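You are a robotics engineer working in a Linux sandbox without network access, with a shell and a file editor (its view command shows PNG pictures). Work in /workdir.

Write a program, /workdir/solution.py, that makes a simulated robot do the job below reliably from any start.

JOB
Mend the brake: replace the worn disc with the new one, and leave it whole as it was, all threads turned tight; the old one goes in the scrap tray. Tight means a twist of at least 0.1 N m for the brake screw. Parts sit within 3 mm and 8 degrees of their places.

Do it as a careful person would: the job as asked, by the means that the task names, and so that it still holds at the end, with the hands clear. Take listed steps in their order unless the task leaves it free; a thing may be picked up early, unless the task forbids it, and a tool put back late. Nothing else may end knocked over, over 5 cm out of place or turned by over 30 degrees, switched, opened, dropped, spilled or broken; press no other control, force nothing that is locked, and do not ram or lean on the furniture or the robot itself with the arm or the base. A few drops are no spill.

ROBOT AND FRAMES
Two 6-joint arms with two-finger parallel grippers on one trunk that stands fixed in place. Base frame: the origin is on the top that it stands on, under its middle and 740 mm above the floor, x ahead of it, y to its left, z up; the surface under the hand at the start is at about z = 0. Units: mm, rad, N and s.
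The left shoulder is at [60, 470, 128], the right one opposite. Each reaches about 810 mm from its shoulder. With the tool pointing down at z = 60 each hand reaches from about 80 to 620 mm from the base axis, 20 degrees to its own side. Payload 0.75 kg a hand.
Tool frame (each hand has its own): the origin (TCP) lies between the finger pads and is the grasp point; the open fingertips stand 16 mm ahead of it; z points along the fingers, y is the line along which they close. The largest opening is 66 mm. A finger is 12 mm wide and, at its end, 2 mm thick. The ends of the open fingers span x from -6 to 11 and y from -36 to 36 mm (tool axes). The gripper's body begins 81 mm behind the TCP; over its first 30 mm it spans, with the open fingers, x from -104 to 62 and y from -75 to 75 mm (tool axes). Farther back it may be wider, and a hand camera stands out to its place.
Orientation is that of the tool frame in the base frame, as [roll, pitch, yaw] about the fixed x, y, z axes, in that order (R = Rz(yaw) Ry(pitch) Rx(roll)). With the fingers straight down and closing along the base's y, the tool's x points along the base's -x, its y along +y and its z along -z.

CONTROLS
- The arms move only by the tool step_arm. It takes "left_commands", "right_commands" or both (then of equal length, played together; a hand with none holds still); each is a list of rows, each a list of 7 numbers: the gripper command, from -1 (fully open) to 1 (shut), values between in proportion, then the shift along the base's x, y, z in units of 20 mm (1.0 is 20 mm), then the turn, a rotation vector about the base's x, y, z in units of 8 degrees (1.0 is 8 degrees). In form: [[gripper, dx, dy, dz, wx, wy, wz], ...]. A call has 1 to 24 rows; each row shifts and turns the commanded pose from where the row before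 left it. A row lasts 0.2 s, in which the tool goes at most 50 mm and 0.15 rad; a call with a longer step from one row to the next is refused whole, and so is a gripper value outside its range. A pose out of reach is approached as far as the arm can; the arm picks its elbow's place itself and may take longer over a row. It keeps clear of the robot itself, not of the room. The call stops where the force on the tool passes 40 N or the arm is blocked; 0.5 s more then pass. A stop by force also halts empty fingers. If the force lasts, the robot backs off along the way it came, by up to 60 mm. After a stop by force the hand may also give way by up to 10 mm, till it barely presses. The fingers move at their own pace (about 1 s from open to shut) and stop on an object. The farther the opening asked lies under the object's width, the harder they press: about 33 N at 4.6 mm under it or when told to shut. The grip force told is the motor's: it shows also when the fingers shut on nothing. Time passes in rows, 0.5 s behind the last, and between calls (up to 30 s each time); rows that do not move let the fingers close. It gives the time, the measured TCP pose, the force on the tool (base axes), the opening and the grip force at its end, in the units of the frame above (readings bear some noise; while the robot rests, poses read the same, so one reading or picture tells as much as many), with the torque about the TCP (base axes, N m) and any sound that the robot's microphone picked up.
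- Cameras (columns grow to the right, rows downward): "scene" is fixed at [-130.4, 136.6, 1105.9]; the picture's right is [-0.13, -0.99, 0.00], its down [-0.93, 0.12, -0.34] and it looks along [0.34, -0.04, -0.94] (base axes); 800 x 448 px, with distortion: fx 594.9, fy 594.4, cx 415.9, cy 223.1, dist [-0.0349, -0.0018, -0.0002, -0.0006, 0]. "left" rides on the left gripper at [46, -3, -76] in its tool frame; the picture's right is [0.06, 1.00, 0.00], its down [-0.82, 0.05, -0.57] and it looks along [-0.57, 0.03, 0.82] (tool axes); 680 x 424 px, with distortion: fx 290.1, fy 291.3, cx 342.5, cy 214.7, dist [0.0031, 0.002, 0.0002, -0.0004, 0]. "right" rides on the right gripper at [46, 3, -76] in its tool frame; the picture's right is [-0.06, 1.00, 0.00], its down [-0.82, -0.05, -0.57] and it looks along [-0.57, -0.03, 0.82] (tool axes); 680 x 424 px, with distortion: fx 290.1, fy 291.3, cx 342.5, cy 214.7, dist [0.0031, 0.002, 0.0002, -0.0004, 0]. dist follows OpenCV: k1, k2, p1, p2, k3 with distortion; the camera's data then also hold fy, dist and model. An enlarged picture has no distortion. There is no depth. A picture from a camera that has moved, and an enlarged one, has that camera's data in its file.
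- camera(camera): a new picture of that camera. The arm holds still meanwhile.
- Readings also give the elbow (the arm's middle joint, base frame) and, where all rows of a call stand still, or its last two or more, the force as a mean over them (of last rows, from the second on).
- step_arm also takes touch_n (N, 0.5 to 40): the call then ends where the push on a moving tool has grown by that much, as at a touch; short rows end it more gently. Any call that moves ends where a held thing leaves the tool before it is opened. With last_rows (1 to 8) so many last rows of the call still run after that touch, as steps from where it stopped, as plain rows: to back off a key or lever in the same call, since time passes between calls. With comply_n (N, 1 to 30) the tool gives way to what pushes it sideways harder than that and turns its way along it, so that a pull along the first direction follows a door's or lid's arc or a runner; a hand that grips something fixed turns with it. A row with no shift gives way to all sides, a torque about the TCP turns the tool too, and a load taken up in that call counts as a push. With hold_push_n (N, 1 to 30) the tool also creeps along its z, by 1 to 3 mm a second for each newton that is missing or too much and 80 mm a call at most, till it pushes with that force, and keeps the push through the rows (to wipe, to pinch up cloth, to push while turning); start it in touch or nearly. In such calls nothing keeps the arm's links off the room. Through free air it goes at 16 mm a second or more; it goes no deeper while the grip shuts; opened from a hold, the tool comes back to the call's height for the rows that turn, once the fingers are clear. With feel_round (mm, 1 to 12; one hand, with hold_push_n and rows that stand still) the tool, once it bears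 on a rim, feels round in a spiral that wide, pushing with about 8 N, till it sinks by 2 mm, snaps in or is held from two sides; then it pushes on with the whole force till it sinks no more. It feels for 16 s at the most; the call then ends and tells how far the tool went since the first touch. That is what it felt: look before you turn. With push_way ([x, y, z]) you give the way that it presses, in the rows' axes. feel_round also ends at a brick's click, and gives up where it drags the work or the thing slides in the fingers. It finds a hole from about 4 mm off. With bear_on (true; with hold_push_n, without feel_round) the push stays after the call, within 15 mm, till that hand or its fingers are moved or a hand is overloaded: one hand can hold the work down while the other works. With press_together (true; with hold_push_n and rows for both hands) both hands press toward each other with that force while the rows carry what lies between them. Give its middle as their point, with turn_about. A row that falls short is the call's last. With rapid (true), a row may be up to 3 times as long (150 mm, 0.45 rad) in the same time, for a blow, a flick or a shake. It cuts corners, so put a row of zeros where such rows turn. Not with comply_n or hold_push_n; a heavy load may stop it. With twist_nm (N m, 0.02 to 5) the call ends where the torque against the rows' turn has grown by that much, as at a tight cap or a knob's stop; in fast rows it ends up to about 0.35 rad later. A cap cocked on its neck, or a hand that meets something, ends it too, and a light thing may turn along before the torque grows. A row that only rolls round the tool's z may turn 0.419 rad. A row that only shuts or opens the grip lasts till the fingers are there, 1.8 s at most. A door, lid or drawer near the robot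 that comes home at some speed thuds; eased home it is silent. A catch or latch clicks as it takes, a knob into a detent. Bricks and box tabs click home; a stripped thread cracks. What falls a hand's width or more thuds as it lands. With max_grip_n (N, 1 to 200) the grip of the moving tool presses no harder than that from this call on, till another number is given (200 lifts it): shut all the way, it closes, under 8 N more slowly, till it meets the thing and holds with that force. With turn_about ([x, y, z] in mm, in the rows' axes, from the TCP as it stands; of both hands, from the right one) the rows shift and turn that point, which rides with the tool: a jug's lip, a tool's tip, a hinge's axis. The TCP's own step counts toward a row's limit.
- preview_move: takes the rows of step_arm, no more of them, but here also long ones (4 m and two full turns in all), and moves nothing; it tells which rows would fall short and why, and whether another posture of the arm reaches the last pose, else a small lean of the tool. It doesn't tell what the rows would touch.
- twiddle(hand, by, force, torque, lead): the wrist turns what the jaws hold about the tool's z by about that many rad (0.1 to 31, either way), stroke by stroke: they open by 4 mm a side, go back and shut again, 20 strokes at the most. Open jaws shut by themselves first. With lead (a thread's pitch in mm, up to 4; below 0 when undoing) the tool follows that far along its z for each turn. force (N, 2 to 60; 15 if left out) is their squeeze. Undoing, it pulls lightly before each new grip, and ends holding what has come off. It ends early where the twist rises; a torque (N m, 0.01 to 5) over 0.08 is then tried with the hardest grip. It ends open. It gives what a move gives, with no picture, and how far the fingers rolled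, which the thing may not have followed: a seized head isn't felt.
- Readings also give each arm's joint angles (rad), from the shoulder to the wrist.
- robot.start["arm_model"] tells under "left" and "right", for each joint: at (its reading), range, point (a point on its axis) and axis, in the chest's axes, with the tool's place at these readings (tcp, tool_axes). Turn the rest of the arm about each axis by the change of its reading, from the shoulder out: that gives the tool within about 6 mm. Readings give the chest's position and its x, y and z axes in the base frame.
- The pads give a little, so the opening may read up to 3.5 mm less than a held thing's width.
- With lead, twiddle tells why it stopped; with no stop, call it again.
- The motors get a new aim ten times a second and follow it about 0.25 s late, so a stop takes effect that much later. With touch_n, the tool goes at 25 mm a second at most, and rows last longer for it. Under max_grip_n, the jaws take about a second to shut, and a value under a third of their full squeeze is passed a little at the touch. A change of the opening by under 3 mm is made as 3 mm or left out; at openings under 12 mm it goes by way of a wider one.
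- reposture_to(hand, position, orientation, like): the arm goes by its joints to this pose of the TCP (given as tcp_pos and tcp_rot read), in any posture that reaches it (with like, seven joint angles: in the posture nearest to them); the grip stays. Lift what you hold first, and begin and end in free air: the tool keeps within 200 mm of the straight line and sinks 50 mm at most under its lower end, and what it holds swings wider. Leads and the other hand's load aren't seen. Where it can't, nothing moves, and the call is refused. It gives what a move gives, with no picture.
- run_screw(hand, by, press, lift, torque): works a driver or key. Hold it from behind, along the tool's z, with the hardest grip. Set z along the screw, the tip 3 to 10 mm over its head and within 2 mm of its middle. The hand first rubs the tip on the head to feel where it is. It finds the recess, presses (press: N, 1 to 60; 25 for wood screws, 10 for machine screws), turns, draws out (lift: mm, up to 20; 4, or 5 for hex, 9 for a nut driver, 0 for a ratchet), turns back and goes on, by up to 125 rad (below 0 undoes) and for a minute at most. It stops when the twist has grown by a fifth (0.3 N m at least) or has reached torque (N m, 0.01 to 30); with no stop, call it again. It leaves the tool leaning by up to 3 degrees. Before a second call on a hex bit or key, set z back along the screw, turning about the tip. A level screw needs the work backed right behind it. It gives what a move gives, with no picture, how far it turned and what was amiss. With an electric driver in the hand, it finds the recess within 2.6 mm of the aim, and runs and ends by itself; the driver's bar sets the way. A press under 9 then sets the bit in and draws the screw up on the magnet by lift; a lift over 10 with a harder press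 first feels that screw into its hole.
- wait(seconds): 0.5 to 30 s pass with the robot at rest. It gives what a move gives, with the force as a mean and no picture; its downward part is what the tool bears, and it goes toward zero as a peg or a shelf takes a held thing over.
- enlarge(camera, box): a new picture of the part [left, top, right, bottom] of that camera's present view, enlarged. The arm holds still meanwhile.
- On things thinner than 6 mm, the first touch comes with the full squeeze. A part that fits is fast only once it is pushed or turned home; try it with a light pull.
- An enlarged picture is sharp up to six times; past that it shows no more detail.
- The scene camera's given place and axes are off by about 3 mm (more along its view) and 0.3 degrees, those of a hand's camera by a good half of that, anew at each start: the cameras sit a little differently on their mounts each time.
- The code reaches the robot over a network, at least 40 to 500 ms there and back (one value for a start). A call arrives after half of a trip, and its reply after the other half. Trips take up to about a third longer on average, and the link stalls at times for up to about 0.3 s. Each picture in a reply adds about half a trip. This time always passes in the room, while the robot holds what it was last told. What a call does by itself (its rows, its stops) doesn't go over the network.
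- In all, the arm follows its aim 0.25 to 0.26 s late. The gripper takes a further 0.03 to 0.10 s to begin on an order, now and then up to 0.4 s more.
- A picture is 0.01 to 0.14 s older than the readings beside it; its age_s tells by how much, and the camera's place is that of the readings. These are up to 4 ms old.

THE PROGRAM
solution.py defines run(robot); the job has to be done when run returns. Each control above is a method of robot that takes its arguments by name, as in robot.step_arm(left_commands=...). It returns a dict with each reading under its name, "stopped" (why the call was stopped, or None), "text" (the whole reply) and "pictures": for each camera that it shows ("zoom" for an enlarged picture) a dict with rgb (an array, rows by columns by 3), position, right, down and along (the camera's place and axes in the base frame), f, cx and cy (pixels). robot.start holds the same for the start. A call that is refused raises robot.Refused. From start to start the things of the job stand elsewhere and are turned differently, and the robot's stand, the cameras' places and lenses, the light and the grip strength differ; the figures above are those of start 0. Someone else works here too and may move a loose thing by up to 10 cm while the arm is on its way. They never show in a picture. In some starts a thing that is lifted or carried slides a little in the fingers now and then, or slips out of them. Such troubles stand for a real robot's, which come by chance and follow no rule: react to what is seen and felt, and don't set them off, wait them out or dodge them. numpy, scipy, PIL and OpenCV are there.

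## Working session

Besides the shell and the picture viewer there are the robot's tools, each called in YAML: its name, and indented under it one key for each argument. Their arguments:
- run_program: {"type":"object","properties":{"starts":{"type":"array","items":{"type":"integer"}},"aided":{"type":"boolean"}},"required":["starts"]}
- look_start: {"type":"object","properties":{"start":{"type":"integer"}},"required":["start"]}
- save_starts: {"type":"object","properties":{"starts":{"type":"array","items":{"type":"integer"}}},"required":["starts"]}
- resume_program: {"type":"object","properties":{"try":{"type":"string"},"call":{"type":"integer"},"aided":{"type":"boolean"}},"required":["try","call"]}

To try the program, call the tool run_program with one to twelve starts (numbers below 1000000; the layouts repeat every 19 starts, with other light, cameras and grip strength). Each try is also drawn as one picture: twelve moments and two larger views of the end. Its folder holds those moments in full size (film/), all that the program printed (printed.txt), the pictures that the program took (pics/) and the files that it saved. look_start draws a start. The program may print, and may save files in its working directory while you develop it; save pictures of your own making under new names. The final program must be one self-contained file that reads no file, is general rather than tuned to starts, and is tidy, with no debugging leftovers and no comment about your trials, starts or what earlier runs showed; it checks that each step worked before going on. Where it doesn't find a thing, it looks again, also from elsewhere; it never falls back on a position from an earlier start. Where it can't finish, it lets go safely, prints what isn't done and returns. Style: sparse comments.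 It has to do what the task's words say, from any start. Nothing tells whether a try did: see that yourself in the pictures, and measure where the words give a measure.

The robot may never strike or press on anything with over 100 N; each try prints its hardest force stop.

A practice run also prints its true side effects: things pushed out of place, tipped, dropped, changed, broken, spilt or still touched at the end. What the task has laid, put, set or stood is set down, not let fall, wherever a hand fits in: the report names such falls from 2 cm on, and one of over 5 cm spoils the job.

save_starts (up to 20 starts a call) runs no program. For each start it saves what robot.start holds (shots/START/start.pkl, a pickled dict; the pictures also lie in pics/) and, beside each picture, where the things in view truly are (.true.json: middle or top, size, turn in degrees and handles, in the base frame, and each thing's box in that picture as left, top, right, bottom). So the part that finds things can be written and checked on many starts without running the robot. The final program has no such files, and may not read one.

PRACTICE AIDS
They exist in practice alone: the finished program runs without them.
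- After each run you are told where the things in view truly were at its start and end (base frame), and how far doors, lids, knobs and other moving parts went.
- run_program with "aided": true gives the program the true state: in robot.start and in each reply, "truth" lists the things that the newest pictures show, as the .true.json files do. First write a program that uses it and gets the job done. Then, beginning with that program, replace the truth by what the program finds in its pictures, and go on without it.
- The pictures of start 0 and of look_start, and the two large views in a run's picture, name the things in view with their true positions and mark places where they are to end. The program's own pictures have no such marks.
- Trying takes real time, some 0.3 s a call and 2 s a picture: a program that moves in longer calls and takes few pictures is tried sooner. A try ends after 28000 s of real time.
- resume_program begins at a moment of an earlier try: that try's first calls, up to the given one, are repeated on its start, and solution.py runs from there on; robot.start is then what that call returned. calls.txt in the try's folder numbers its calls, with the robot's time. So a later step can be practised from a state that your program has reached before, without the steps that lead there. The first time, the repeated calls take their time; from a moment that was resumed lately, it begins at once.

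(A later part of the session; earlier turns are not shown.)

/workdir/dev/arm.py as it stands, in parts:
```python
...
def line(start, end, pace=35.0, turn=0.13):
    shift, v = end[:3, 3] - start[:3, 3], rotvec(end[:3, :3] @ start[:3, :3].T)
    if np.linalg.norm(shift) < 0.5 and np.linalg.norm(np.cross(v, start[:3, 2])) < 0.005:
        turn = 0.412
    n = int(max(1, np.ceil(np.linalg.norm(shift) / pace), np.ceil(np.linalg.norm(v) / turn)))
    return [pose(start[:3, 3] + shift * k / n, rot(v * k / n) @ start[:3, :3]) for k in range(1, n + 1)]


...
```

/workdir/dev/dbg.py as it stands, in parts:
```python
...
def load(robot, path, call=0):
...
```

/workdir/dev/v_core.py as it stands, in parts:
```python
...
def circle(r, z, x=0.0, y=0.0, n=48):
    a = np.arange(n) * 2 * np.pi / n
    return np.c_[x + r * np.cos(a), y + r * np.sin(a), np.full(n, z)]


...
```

View /workdir/runs/051_start9/film.png

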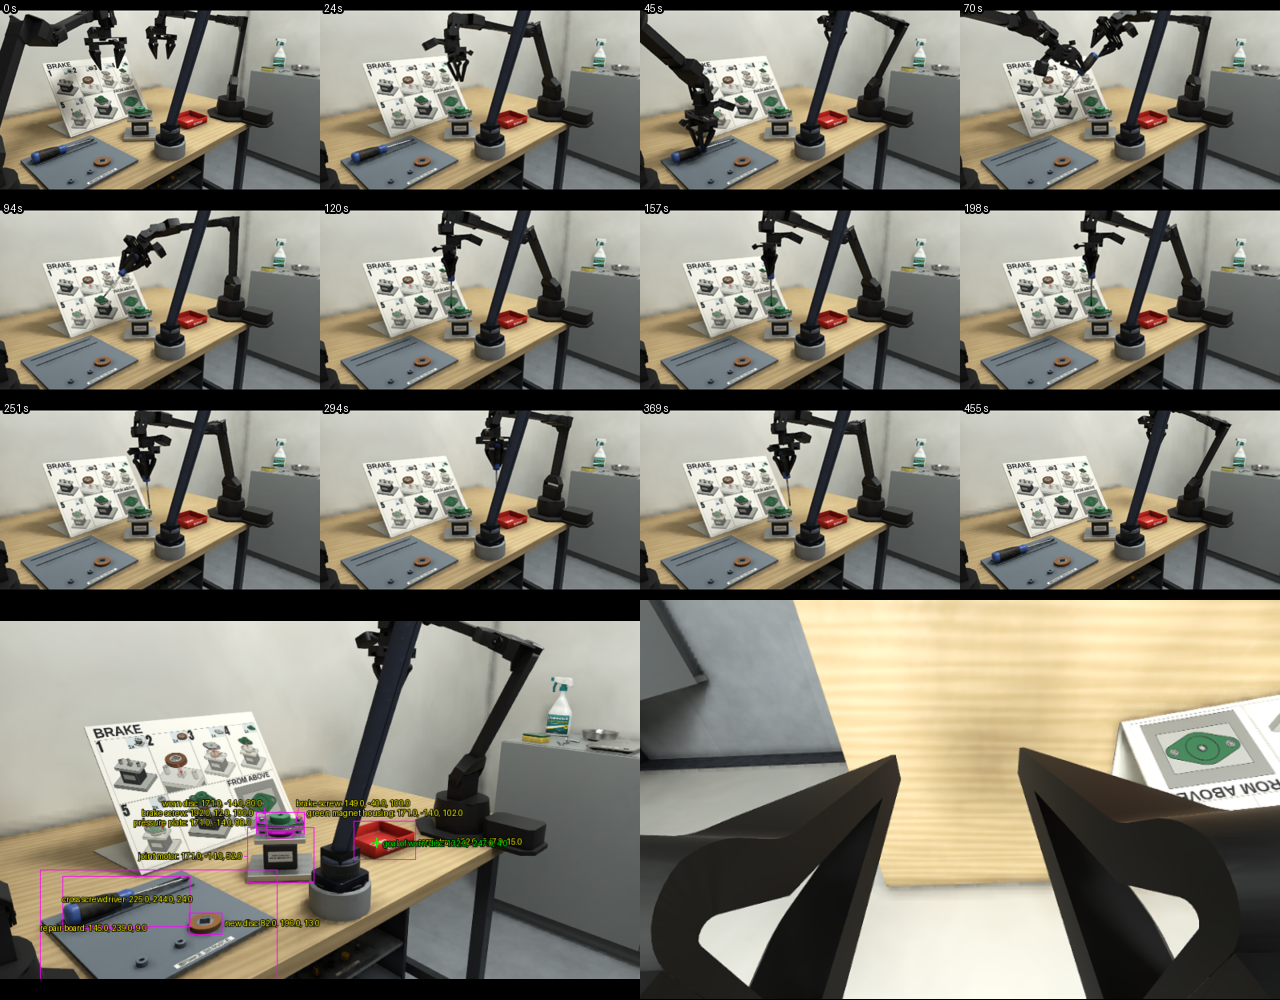

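```bash
cd /workdir && grep -v "fit" runs/051_start18/log.txt | cut -c1-150 | grep -v "touch\|   up" | tail -n +4 | awk '{printf "%s | ", $0; if ($1=="truth" || $1=="RISE" || $1=="pick") print ""}' | sed 's/  */ /g; s/\[[^]]*\] | TURNED/ T/' | cut -c1-330; head -24 runs/051_start15/log.txt | cut -c1-150; ls runs/051_start15/pics | grep png | head -30
```

```text
tray [ 120.93 -235.77 25. ] 88.47877172200856 0.4979794252477413 | pick left [0. 0.] 35.0 10.0 | 
 driver 0.96 105 1 [-112.35 2.1 77.09 37.42 1.68 68.85] roll 9 w 66.1 58.9 | driver 0.93 123 1 [-116.61 0.93 35.95 33.36 1.05 38.93] roll 10 w 35.0 61.3 | driver 0.96 131 1 [-115.61 -0.06 7.31 34.36 0.15 10.36] roll 6 w 25.5 66.5 | driver 0.99 133 1 [-115.64 -0.45 7.44 34.33 0.27 10.34] roll 7 w 25.5 75.8 | driver 0.97 68 7 [-30
 driver 0.96 107 1 [ -2.69 -0.23 128.59 3.3 0.07 -21.29] roll -1 w 22.4 138.9 | hover tip [-0.84 0.09 7.39] lean 19.5 142.0  T tip [-2.32 -1.77 6.5 ] F [ 4.7 -0.3 21.7] tw 0.06 q6 -2.89 w 22.4 False 147.8 | truth ([113.0, 63.0, 96.0], -78.0, 0) | 
 driver 0.93 111 1 [ -0.93 0.07 127.89 3.2 0.13 -22.05] roll 0 w 22.4 152.6 | hover tip [0.15 0.48 6.78] lean 19.6 154.0  T tip [-7.05 1.23 1.86] F [ 0.6 -3.2 14.4] tw 0.11 q6 -2.89 w 22.4 False 159.9 | truth ([113.0, 63.0, 96.0], -73.0, 0) | 
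 driver 0.94 106 1 [ -1.86 -0.68 127.67 3.31 0.28 -22.24] roll 0 w 22.4 164.5 | hover tip [-0.11 -0.82 6.87] lean 19.2 166.7  T tip [-23.98 -3.95 -20.37] F [-3.2 -4. 0.1] tw 0.09 q6 -2.88 w 22.4 False 172.4 | truth ([113.0, 63.0, 96.0], -81.0, 0) | 
 driver 0.95 103 1 [ -6.5 0.21 126.79 4.33 0.14 -22.82] roll -3 w 22.4 176.9 | hover tip [-0.09 0.82 7.43] lean 19.7 178.3  T tip [-22.67 -5.28 -21.05] F [-1.9 0.4 -0.1] tw 0.07 q6 -2.89 w 22.4 False 184.0 | truth ([113.0, 63.0, 96.0], -82.0, 0) | 
RISE [-0.01 -0.02 0.02] 0.58 18 ([113.0, 63.0, 96.0], -82.0, 0) 193.8 | 
 driver 0.89 131 3 [-11.25 -0.69 129.96 3.85 0.42 -19.27] roll -3 w 22.4 199.7 | driver 0.94 101 1 [-10.68 -0.42 126.95 5.13 0.38 -22.21] roll 1 w 22.4 201.5 | hover tip [-0.38 -0.34 7.35] lean 21.6 203.7  T tip [-28.15 -13.54 -16.91] F [-2.8 -3.8 -1.5] tw 0.04 q6 -2.89 w 22.4 False 209.4 | truth ([113.0, 63.0, 96.0], -83.0, 0) 
 driver 0.94 108 2 [ 1.2 0.33 125.06 2.23 0.16 -24.94] roll -2 w 22.4 213.9 | hover tip [-0.29 -0.1 8.01] lean 20.3 217.2  T tip [-19.02 -3.28 -12.14] F [-1.2 -3.6 -1.7] tw 0.03 q6 -2.90 w 22.4 False 223.1 | truth ([113.0, 63.0, 96.0], -86.0, 0) | 
 driver 0.93 106 1 [ 1.87 0.21 125.66 1.82 0.22 -24.34] roll 0 w 22.4 227.8 | hover tip [-0.71 -0.51 4.5 ] lean 18.8 229.2  T tip [1.96 2.19 1.98] F [ 5.2 1.9 16.7] tw 0.01 q6 -2.89 w 22.4 False 234.9 | truth ([113.0, 63.0, 96.0], 99.0, 0) | 
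 driver 0.95 108 1 [ -0.6 -0.12 126.62 2.24 0.31 -23.35] roll 0 w 22.4 239.6 | hover tip [0.53 0.13 7.9 ] lean 20.1 242.7  T tip [-0.43 0.87 1.84] F [ 3.7 -8.4 18. ] tw 0.06 q6 -2.89 w 22.4 False 248.4 | truth ([113.0, 63.0, 97.0], -86.0, 0) | 
 driver 0.92 109 1 [ 0.11 0.99 127.49 1.6 -0.12 -22.5 ] roll 0 w 22.4 253.1 | hover tip [-0.17 -0.59 6.43] lean 20.2 255.6  T tip [ 0.3 0.55 -0.53] F [ 1.1 -6.2 12.9] tw 0.06 q6 -2.89 w 22.4 False 261.5 | truth ([113.0, 63.0, 97.0], 93.0, 0) | 
RISE [0.02 0.03 1.27] 0.65 20 ([113.0, 63.0, 97.0], 93.0, 0) 271.1 | 
 driver 0.92 146 6 [-10.19 0.56 131.19 -2.82 -0.19 -18.63] roll 1 w 22.0 276.4 | driver 0.94 113 1 [-10.27 0.46 132.62 -3.6 0.07 -17.23] roll -2 w 22.0 278.4 | hover tip [0.05 0.8 9.18] lean 20.9 281.7  T tip [-2.37 -5.06 1.15] F [ 2.1 -4.7 10. ] tw 0.07 q6 -2.89 w 22.0 False 287.5 | truth ([113.0, 63.0, 98.0], -86.0, 0) | 
 driver 0.93 116 1 [ -2.69 0.11 130.11 -3.94 0.14 -19.89] roll 1 w 22.0 292.0 | hover tip [ 0.45 -0.13 8.92] lean 20.0 294.2  T tip [-23.02 -3.18 -26.35] F [-2. 0.4 0.9] tw 0.05 q6 -2.89 w 21.7 False 300.0 | truth ([113.0, 63.0, 98.0], 171.0, 0) | 
 driver 0.95 114 2 [ -9.44 -1.52 131.97 -7.3 -0.02 -18.01] roll 1 w 21.7 304.5 | hover tip [0.55 0.17 4.24] lean 20.1 306.2  T tip [-0.45 0.12 -3.98] F [ 5.7 5.5 17.1] tw 0.15 q6 -2.90 w 21.7 False 312.0 | truth ([113.0, 63.0, 98.0], -37.0, 0) | 
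 driver 0.92 117 1 [ -9.61 -1.81 133.78 -9.39 -0.02 -16.21] roll -1 w 21.3 316.8 | hover tip [-0.43 -0.45 6.13] lean 20.6 318.1  T tip [-0.18 1.62 -6.02] F [ 4. 0.6 10.6] tw 0.13 q6 -2.88 w 21.3 False 323.9 | truth ([113.0, 63.0, 98.0], 45.0, 0) | 
 driver 0.91 117 1 [ -8.49 -2.05 132.98 -9.06 -0.01 -17.01] roll 1 w 21.3 328.6 | hover tip [-0.3 -0.22 8.14] lean 20.9 331.9  T tip [ 0.14 2.29 -5.19] F [ 5.5 8.5 16.4] tw 0.16 q6 -2.89 w 21.3 False 337.6 | truth ([113.0, 63.0, 99.0], 142.0, 0) | 
RISE [ 0.03 -0. 2.01] 0.55 17 ([113.0, 63.0, 99.0], 142.0, 0) 347.6 | 
 driver 0.94 157 3 [ -9.03 -2.13 129.82 -7.28 0.11 -20.15] roll -1 w 21.3 353.6 | driver 0.96 119 1 [ -8.72 -2.1 131.4 -8.24 0.12 -18.58] roll 0 w 21.3 355.3 | hover tip [0.05 0.49 8.57] lean 19.9 356.7  T tip [-0.09 1.53 -1.8 ] F [ 4.7 4.9 13.3] tw 0.13 q6 -2.89 w 21.3 False 362.4 | truth ([113.0, 63.0, 99.0], 11.0, 0) | 
 driver 0.97 122 1 [-10.65 -1.99 132.57 -9.7 -0.02 -17.41] roll 0 w 21.3 367.0 | hover tip [ 0.08 -0.4 5.97] lean 20.4 370.0  T tip [-0.93 0.47 -2.94] F [ 4.6 4.8 14.5] tw 0.15 q6 -2.88 w 21.3 False 375.8 | truth ([113.0, 63.0, 100.0], 127.0, 0) | 
 driver 0.92 119 1 [ -9.37 -2.01 131.98 -9.54 0.07 -18.01] roll 0 w 21.3 380.3 | hover tip [-0.79 -0.4 5.57] lean 20.7 381.8  T tip [-0.75 0.28 -2.93] F [ 3.5 -1.9 10. ] tw 0.10 q6 -2.88 w 21.3 False 387.5 | truth ([113.0, 63.0, 100.0], -38.0, 0) | 
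 driver 0.92 121 1 [ -6.8 -2.26 132.68 -10.09 0.1 -17.26] roll -1 w 21.3 392.0 | hover tip [-0.1 0.62 7.08] lean 20.9 395.9  T tip [-0.13 1.91 -3.89] F [ 5.6 3.7 16.7] tw 0.11 q6 -2.89 w 21.3 False 401.8 | truth ([112.0, 63.0, 100.0], -132.0, 0) | 
 driver 0.91 121 1 [ -6.46 -2.19 134.11 -11.04 0. -15.8 ] roll 1 w 21.3 406.5 | hover tip [-0.07 0.13 4.78] lean 19.3 411.3  T tip [-25.89 -7.11 -26.33] F [-1.3 3.9 2.5] tw 0.08 q6 -2.89 w 21.3 False 417.1 | truth ([113.0, 63.0, 100.0], 136.0, 0) | 
RISE [ 0.07 -0.14 6.2 ] 0.55 17 ([113.0, 63.0, 100.0], 136.0, 0) 427.0 | 
 driver 0.96 167 3 [ -6.96 -2.31 130.01 -8.55 0.19 -19.96] roll -1 w 21.3 432.1 | driver 0.92 117 1 [ -6.78 -2.24 131.56 -9.44 0.08 -18.39] roll -0 w 21.3 434.0 | hover tip [ 0.63 -0.46 7.49] lean 19.3 435.3  T tip [ 0.36 0.84 -4.45] F [ 2.8 0.3 10. ] tw 0.12 q6 -2.88 w 21.3 False 441.0 | truth ([112.0, 63.0, 100.0], -129.0, 0) 
 driver 0.95 164 3 [ -7.52 -2.3 129.58 -8.22 0.34 -20.39] roll -2 w 21.3 449.0 | driver 0.98 47 1 [-10.06 -2.32 127.98 -8.59 0.16 -22. ] roll 0 w 21.3 450.9 | hover tip [-0.06 0.05 6.7 ] lean 15.6 454.0  T tip [-0.7 -2.14 -0.46] F [ 4.1 4.1 15. ] tw 0.27 q6 -2.88 w 21.3 False 459.8 | truth ([111.0, -5.0, 97.0], -136.0, 0) | 
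 driver 0.98 49 1 [ -9.88 -2.23 127.19 -8.64 0.15 -22.78] roll 0 w 21.3 465.4 | hover tip [ 0.73 -0.18 7.34] lean 15.4 467.6  T tip [-1.31 -3.32 0.64] F [ 4.5 4.5 20. ] tw 0.19 q6 -2.89 w 21.3 False 473.5 | truth ([111.0, -5.0, 98.0], 138.0, 0) | 
 driver 0.98 52 1 [ -6.99 -2.39 128.64 -8.6 0.18 -21.33] roll -1 w 21.3 478.1 | hover tip [-0.24 0.11 7.17] lean 15.6 480.3  T tip [ 0.1 -0.23 -0.39] F [ 3.5 1.2 17.1] tw 0.25 q6 -2.89 w 21.3 False 486.1 | truth ([111.0, -5.0, 98.0], 45.0, 0) | 
 driver 0.96 47 1 [ -7.51 -2.33 128.3 -8.84 0.06 -21.68] roll 0 w 21.3 491.7 | hover tip [ 0.5 -0.43 7.19] lean 15.8 493.9  T tip [-0.24 -0.48 -0.11] F [ 3.1 2.5 13.1] tw 0.26 q6 -2.89 w 21.3 False 499.8 | truth ([111.0, -5.0, 99.0], -45.0, 0) | 
 driver 0.98 47 1 [ -7.19 -2.28 128.73 -9.04 0. -21.24] roll -0 w 21.3 506.8 | hover tip [-0.03 0.33 7.93] lean 16.1 510.0  T tip [ 0.02 -0.69 -0.68] F [ 5. 4.4 18.9] tw 0.27 q6 -2.88 w 21.3 False 515.7 | truth ([111.0, -5.0, 100.0], -135.0, 0) | 
RISE [-0.05 -0.18 3.36] 0.61 22 ([111.0, -5.0, 100.0], -135.0, 0) 526.7 | 
 driver 0.93 148 3 [ -4.36 -2.43 135.2 -12.84 -0.02 -14.54] roll 2 w 21.3 532.9 | driver 0.90 45 1 [ -6.77 -2.4 135.85 -13.63 -0.35 -13.98] roll 0 w 21.3 534.8 | hover tip [ 0.24 -0.85 8.24] lean 15.0 539.8  T tip [-2.72 -1.76 -8.67] F [ 2.3 -1.3 8.9] tw 0.10 q6 -2.89 w 21.3 False 545.5 | truth ([111.0, -5.0, 100.0], 123.0, 0) |
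 driver 0.96 51 1 [ -3.92 -2.5 135.77 -12.68 -0.04 -13.96] roll 0 w 21.3 550.2 | hover tip [ 0.36 -0.54 7.3 ] lean 14.8 554.2 [ 3.45 -15.47 -13.89 3.74 -7.41 1.95] | 
  fit motor 0.77 366 [173.15  21.94  84.09] [-2.89 -2.56 -5.91] [0.35 0.13 0.26]
  fit motor 0.86 295 [178.77  20.34  86.06] [ 4.3  -2.8  -3.94] [ 1.67 -0.46 -1.97]
  fit motor 0.85 289 [162.92  24.78  94.96] [-11.54   1.64   4.96] [-1.3   3.39 -1.27]
  fit driver 0.85 115 [  22.17 -276.29   35.81] [ 3.87 16.8  11.81] [-178.29   19.33   -3.65]
  fit new disc 1.00 125 [ 289.99 -152.22   -3.01] [ -1.29  -5.96 -13.01] [-0.2  -0.25 75.34]
  fit tray 0.77 381 [142.39 292.51  41.24] [ 3.33 -0.1  16.24] [-3.06 -0.83 -0.8 ]
motor [174.46  23.14  90.  ] -52.90642959528661 0.0
driver [  18.23 -281.66   25.  ] 163.6160023349116 87.61204277165275
new disc [ 290.6  -149.72    4.  ] 153.0579316800418 0.2940247196690877
tray [138.44 293.86  25.  ] -89.07859528254066 3.1708483250329693
pick right [  0. -30.] 32.5 6.408587988004848
  driver 0.84 93 1 [-115.71    5.16   75.56   34.22    4.68   70.97] roll 4 w 66.0 40.7
  driver 0.84 109 1 [-116.46    0.49   43.29   33.54    0.67   43.02] roll 3 w 31.9 43.4
  driver 0.92 125 1 [-116.67    0.09   11.53   33.32   -0.14   13.43] roll 5 w 25.6 48.6
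  driver 0.80 109 1 [-114.98   -0.42   15.35   34.9     0.35    9.44] roll 0 w 25.6 56.9
  driver 0.61 38 21 [-40.77   3.43 255.17 -25.62  -2.96 106.08] roll -5 w 49.9 66.2
  driver 0.61 57 21 [ 14.29   7.32 215.54   1.46   2.64  66.16] roll 10 w 49.9 68.8
  driver 0.59 86 21 [  0.06  -0.25 163.79  -0.92  -0.92  13.8 ] roll -5 w 42.0 73.1
  driver 0.69 85 21 [  0.03   0.65 136.37   4.85   2.22 -13.55] roll 3 w 42.0 80.9
  driver 0.69 56 15 [  3.01  -0.19 134.69  -1.07   2.44 -15.23] roll -3 w 26.8 84.9
  driver 0.93 218 9 [  6.56   0.17 137.28  -3.72  -0.4  -12.37] roll 40 w 26.8 100.5
  fit motor 0.94 304 [174.63  23.55  91.57] [0.17 0.41 1.57] [-0.14  0.57 -0.  ]
  driver 0.89 152 1 [  6.59   0.4  136.12  -3.2   -0.45 -13.56] roll 1 w 26.8 102.8
  fit motor 0.87 362 [174.18  23.04  89.69] [-0.28 -0.1  -0.31] [-0.08  0.04 -0.18]
000_left.png
000_right.png
000_scene.png
003_scene.png
004_zoom.png
008_zoom.png
015_zoom.png
019_scene.png
020_zoom.png
021_zoom.png
022_zoom.png
026_right.png
029_right.png
035_right.png
040_right.png
045_left.png
048_left.png
052_left.png
062_left.png
073_left.png
077_zoom.png
078_left.png
080_zoom.png
091_zoom.png
103_zoom.png
112_zoom.png
123_zoom.png
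133_zoom.png
137_zoom.png
138_left.png
```

```bash
cd /workdir
cat dev/lay.py; python - <<'E'
import pickle, numpy as np, cv2
L=pickle.load(open('/workdir/dev/layouts.pkl','rb'))
print(type(L), list(L.items())[0] if isinstance(L,dict) else L[0])
E
```

```text
import json,glob,sys
for s in list(range(0,23))+[100,1001,5002,70003,123456,999999]:
    d={}
    for f in glob.glob(f'/workdir/shots/{s}/pics/000_*.true.json'):
        j=json.load(open(f))
        j=j['things'] if isinstance(j,dict) and 'things' in j else j
        for t in j:
            if 'centre' in t: d.setdefault(t['name'],{})[tuple(t['centre'])]=t
    def g(n): return ' '.join(f"({c[0]:.0f},{c[1]:.0f},{c[2]:.0f}|{t.get('yaw',0):.0f})" for c,t in d.get(n,{}).items())
    print(s,'M',g('joint motor'),'D',g('new disc'),'T',g('scrap tray'),'B',g('repair board'),'S',g('cross screwdriver'))
<class 'dict'> (3, {'joint motor': {'name': 'joint motor', 'centre': [163.0, 96.0, 52.0], 'size': [120.0, 100.0, 104.0], 'yaw': 98.0, 'tilt': 0, 'foot_top_z': [0.0, 104.0]}, 'new disc': {'name': 'new disc', 'centre': [177.0, -72.0, 12.0], 'size': [46.0, 46.0, 8.0], 'yaw': -47.0, 'tilt': 21, 'foot_top_z': [-3.0, 27.0]}, 'pressure plate': {'name': 'pressure plate', 'centre': [163.0, 96.0, 88.0], 'size': [88.0, 50.0, 8.0], 'yaw': 98.0, 'tilt': 0, 'foot_top_z': [84.0, 92.0]}, 'green magnet housing': {'name': 'green magnet housing', 'centre': [163.0, 96.0, 102.0], 'size': [88.0, 50.0, 20.0], 'yaw': 98.0, 'tilt': 0, 'foot_top_z': [92.0, 112.0]}, 'brake screw': {'name': 'brake screw', 'centre': [158.0, 130.0, 96.0], 'size': [11.0, 11.0, 15.0], 'yaw': 98.0, 'tilt': 0, 'foot_top_z': [88.0, 103.0]}, 'scrap tray': {'name': 'scrap tray', 'centre': [113.0, 279.0, 15.0], 'size': [130.0, 110.0, 30.0], 'yaw': 111.0, 'tilt': 0, 'foot_top_z':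 [0.0, 30.0]}, 'starts': [3, 22], 'green hose plug': {'name': 'green hose plug', 'centre': [144.0, -642.0, 16.0], 'size': [15.0, 15.0, 40.0], 'yaw': 180.0, 'tilt': 90, 'foot_top_z': [6.0, 25.0]}, 'red hose plug': {'name': 'red hose plug', 'centre': [103.0, -642.0, 16.0], 'size': [15.0, 15.0, 40.0], 'yaw': 180.0, 'tilt': 90, 'foot_top_z': [6.0, 25.0]}})
```

```bash
cd /workdir && cat > dev/t29.py <<'E'
import pickle, numpy as np, cv2
L=pickle.load(open('/workdir/dev/layouts.pkl','rb'))
tiles=[]
for k in sorted(L):
    im=np.full((300,400,3),235,np.uint8)
    P=lambda x,y:(int(200-y*0.5),int(250-x*0.5))
    for x in range(0,500,100): cv2.line(im,P(x,400),P(x,-400),(210,210,210))
    for y in range(-300,400,100): cv2.line(im,P(-100,y),P(500,y),(210,210,210))
    cv2.circle(im,P(0,0),25,(0,0,0),1)
    for s in (1,-1): cv2.line(im,P(60,s*470),P(60+670*0.242,-s*200),(200,150,150))
    for n,c in (('repair board',(120,120,120)),('brake leaflet',(0,0,0)),('scrap tray',(0,0,255)),('joint motor',(0,140,0)),('cross screwdriver',(255,0,0)),('new disc',(0,120,255))):
        t=L[k].get(n)
        if not t: continue
        a=np.radians(t['yaw']); R=np.array([[np.cos(a),-np.sin(a)],[np.sin(a),np.cos(a)]])
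        pts=np.array([[1,1],[1,-1],[-1,-1],[-1,1]])*np.array(t['size'][:2])/2@R.T+t['centre'][:2]
        if n=='new disc': cv2.circle(im,P(*t['centre'][:2]),12,c,2); cv2.putText(im,str(t['tilt'])+'/%d'%t['centre'][2],P(t['centre'][0],t['centre'][1]-26),0,0.4,c)
        else: cv2.polylines(im,[np.array([P(*p) for p in pts])],True,c,1)
    cv2.putText(im,str(k),(5,20),0,0.7,(0,0,0),2); cv2.rectangle(im,(0,0),(399,299),(0,0,0)); tiles.append(im)
tiles.append(tiles[0]*0)
cv2.imwrite('/workdir/pics/v.png',np.vstack([np.hstack(tiles[i:i+4]) for i in range(0,20,4)]))
E
python dev/t29.py
```

```text
(no output)
```

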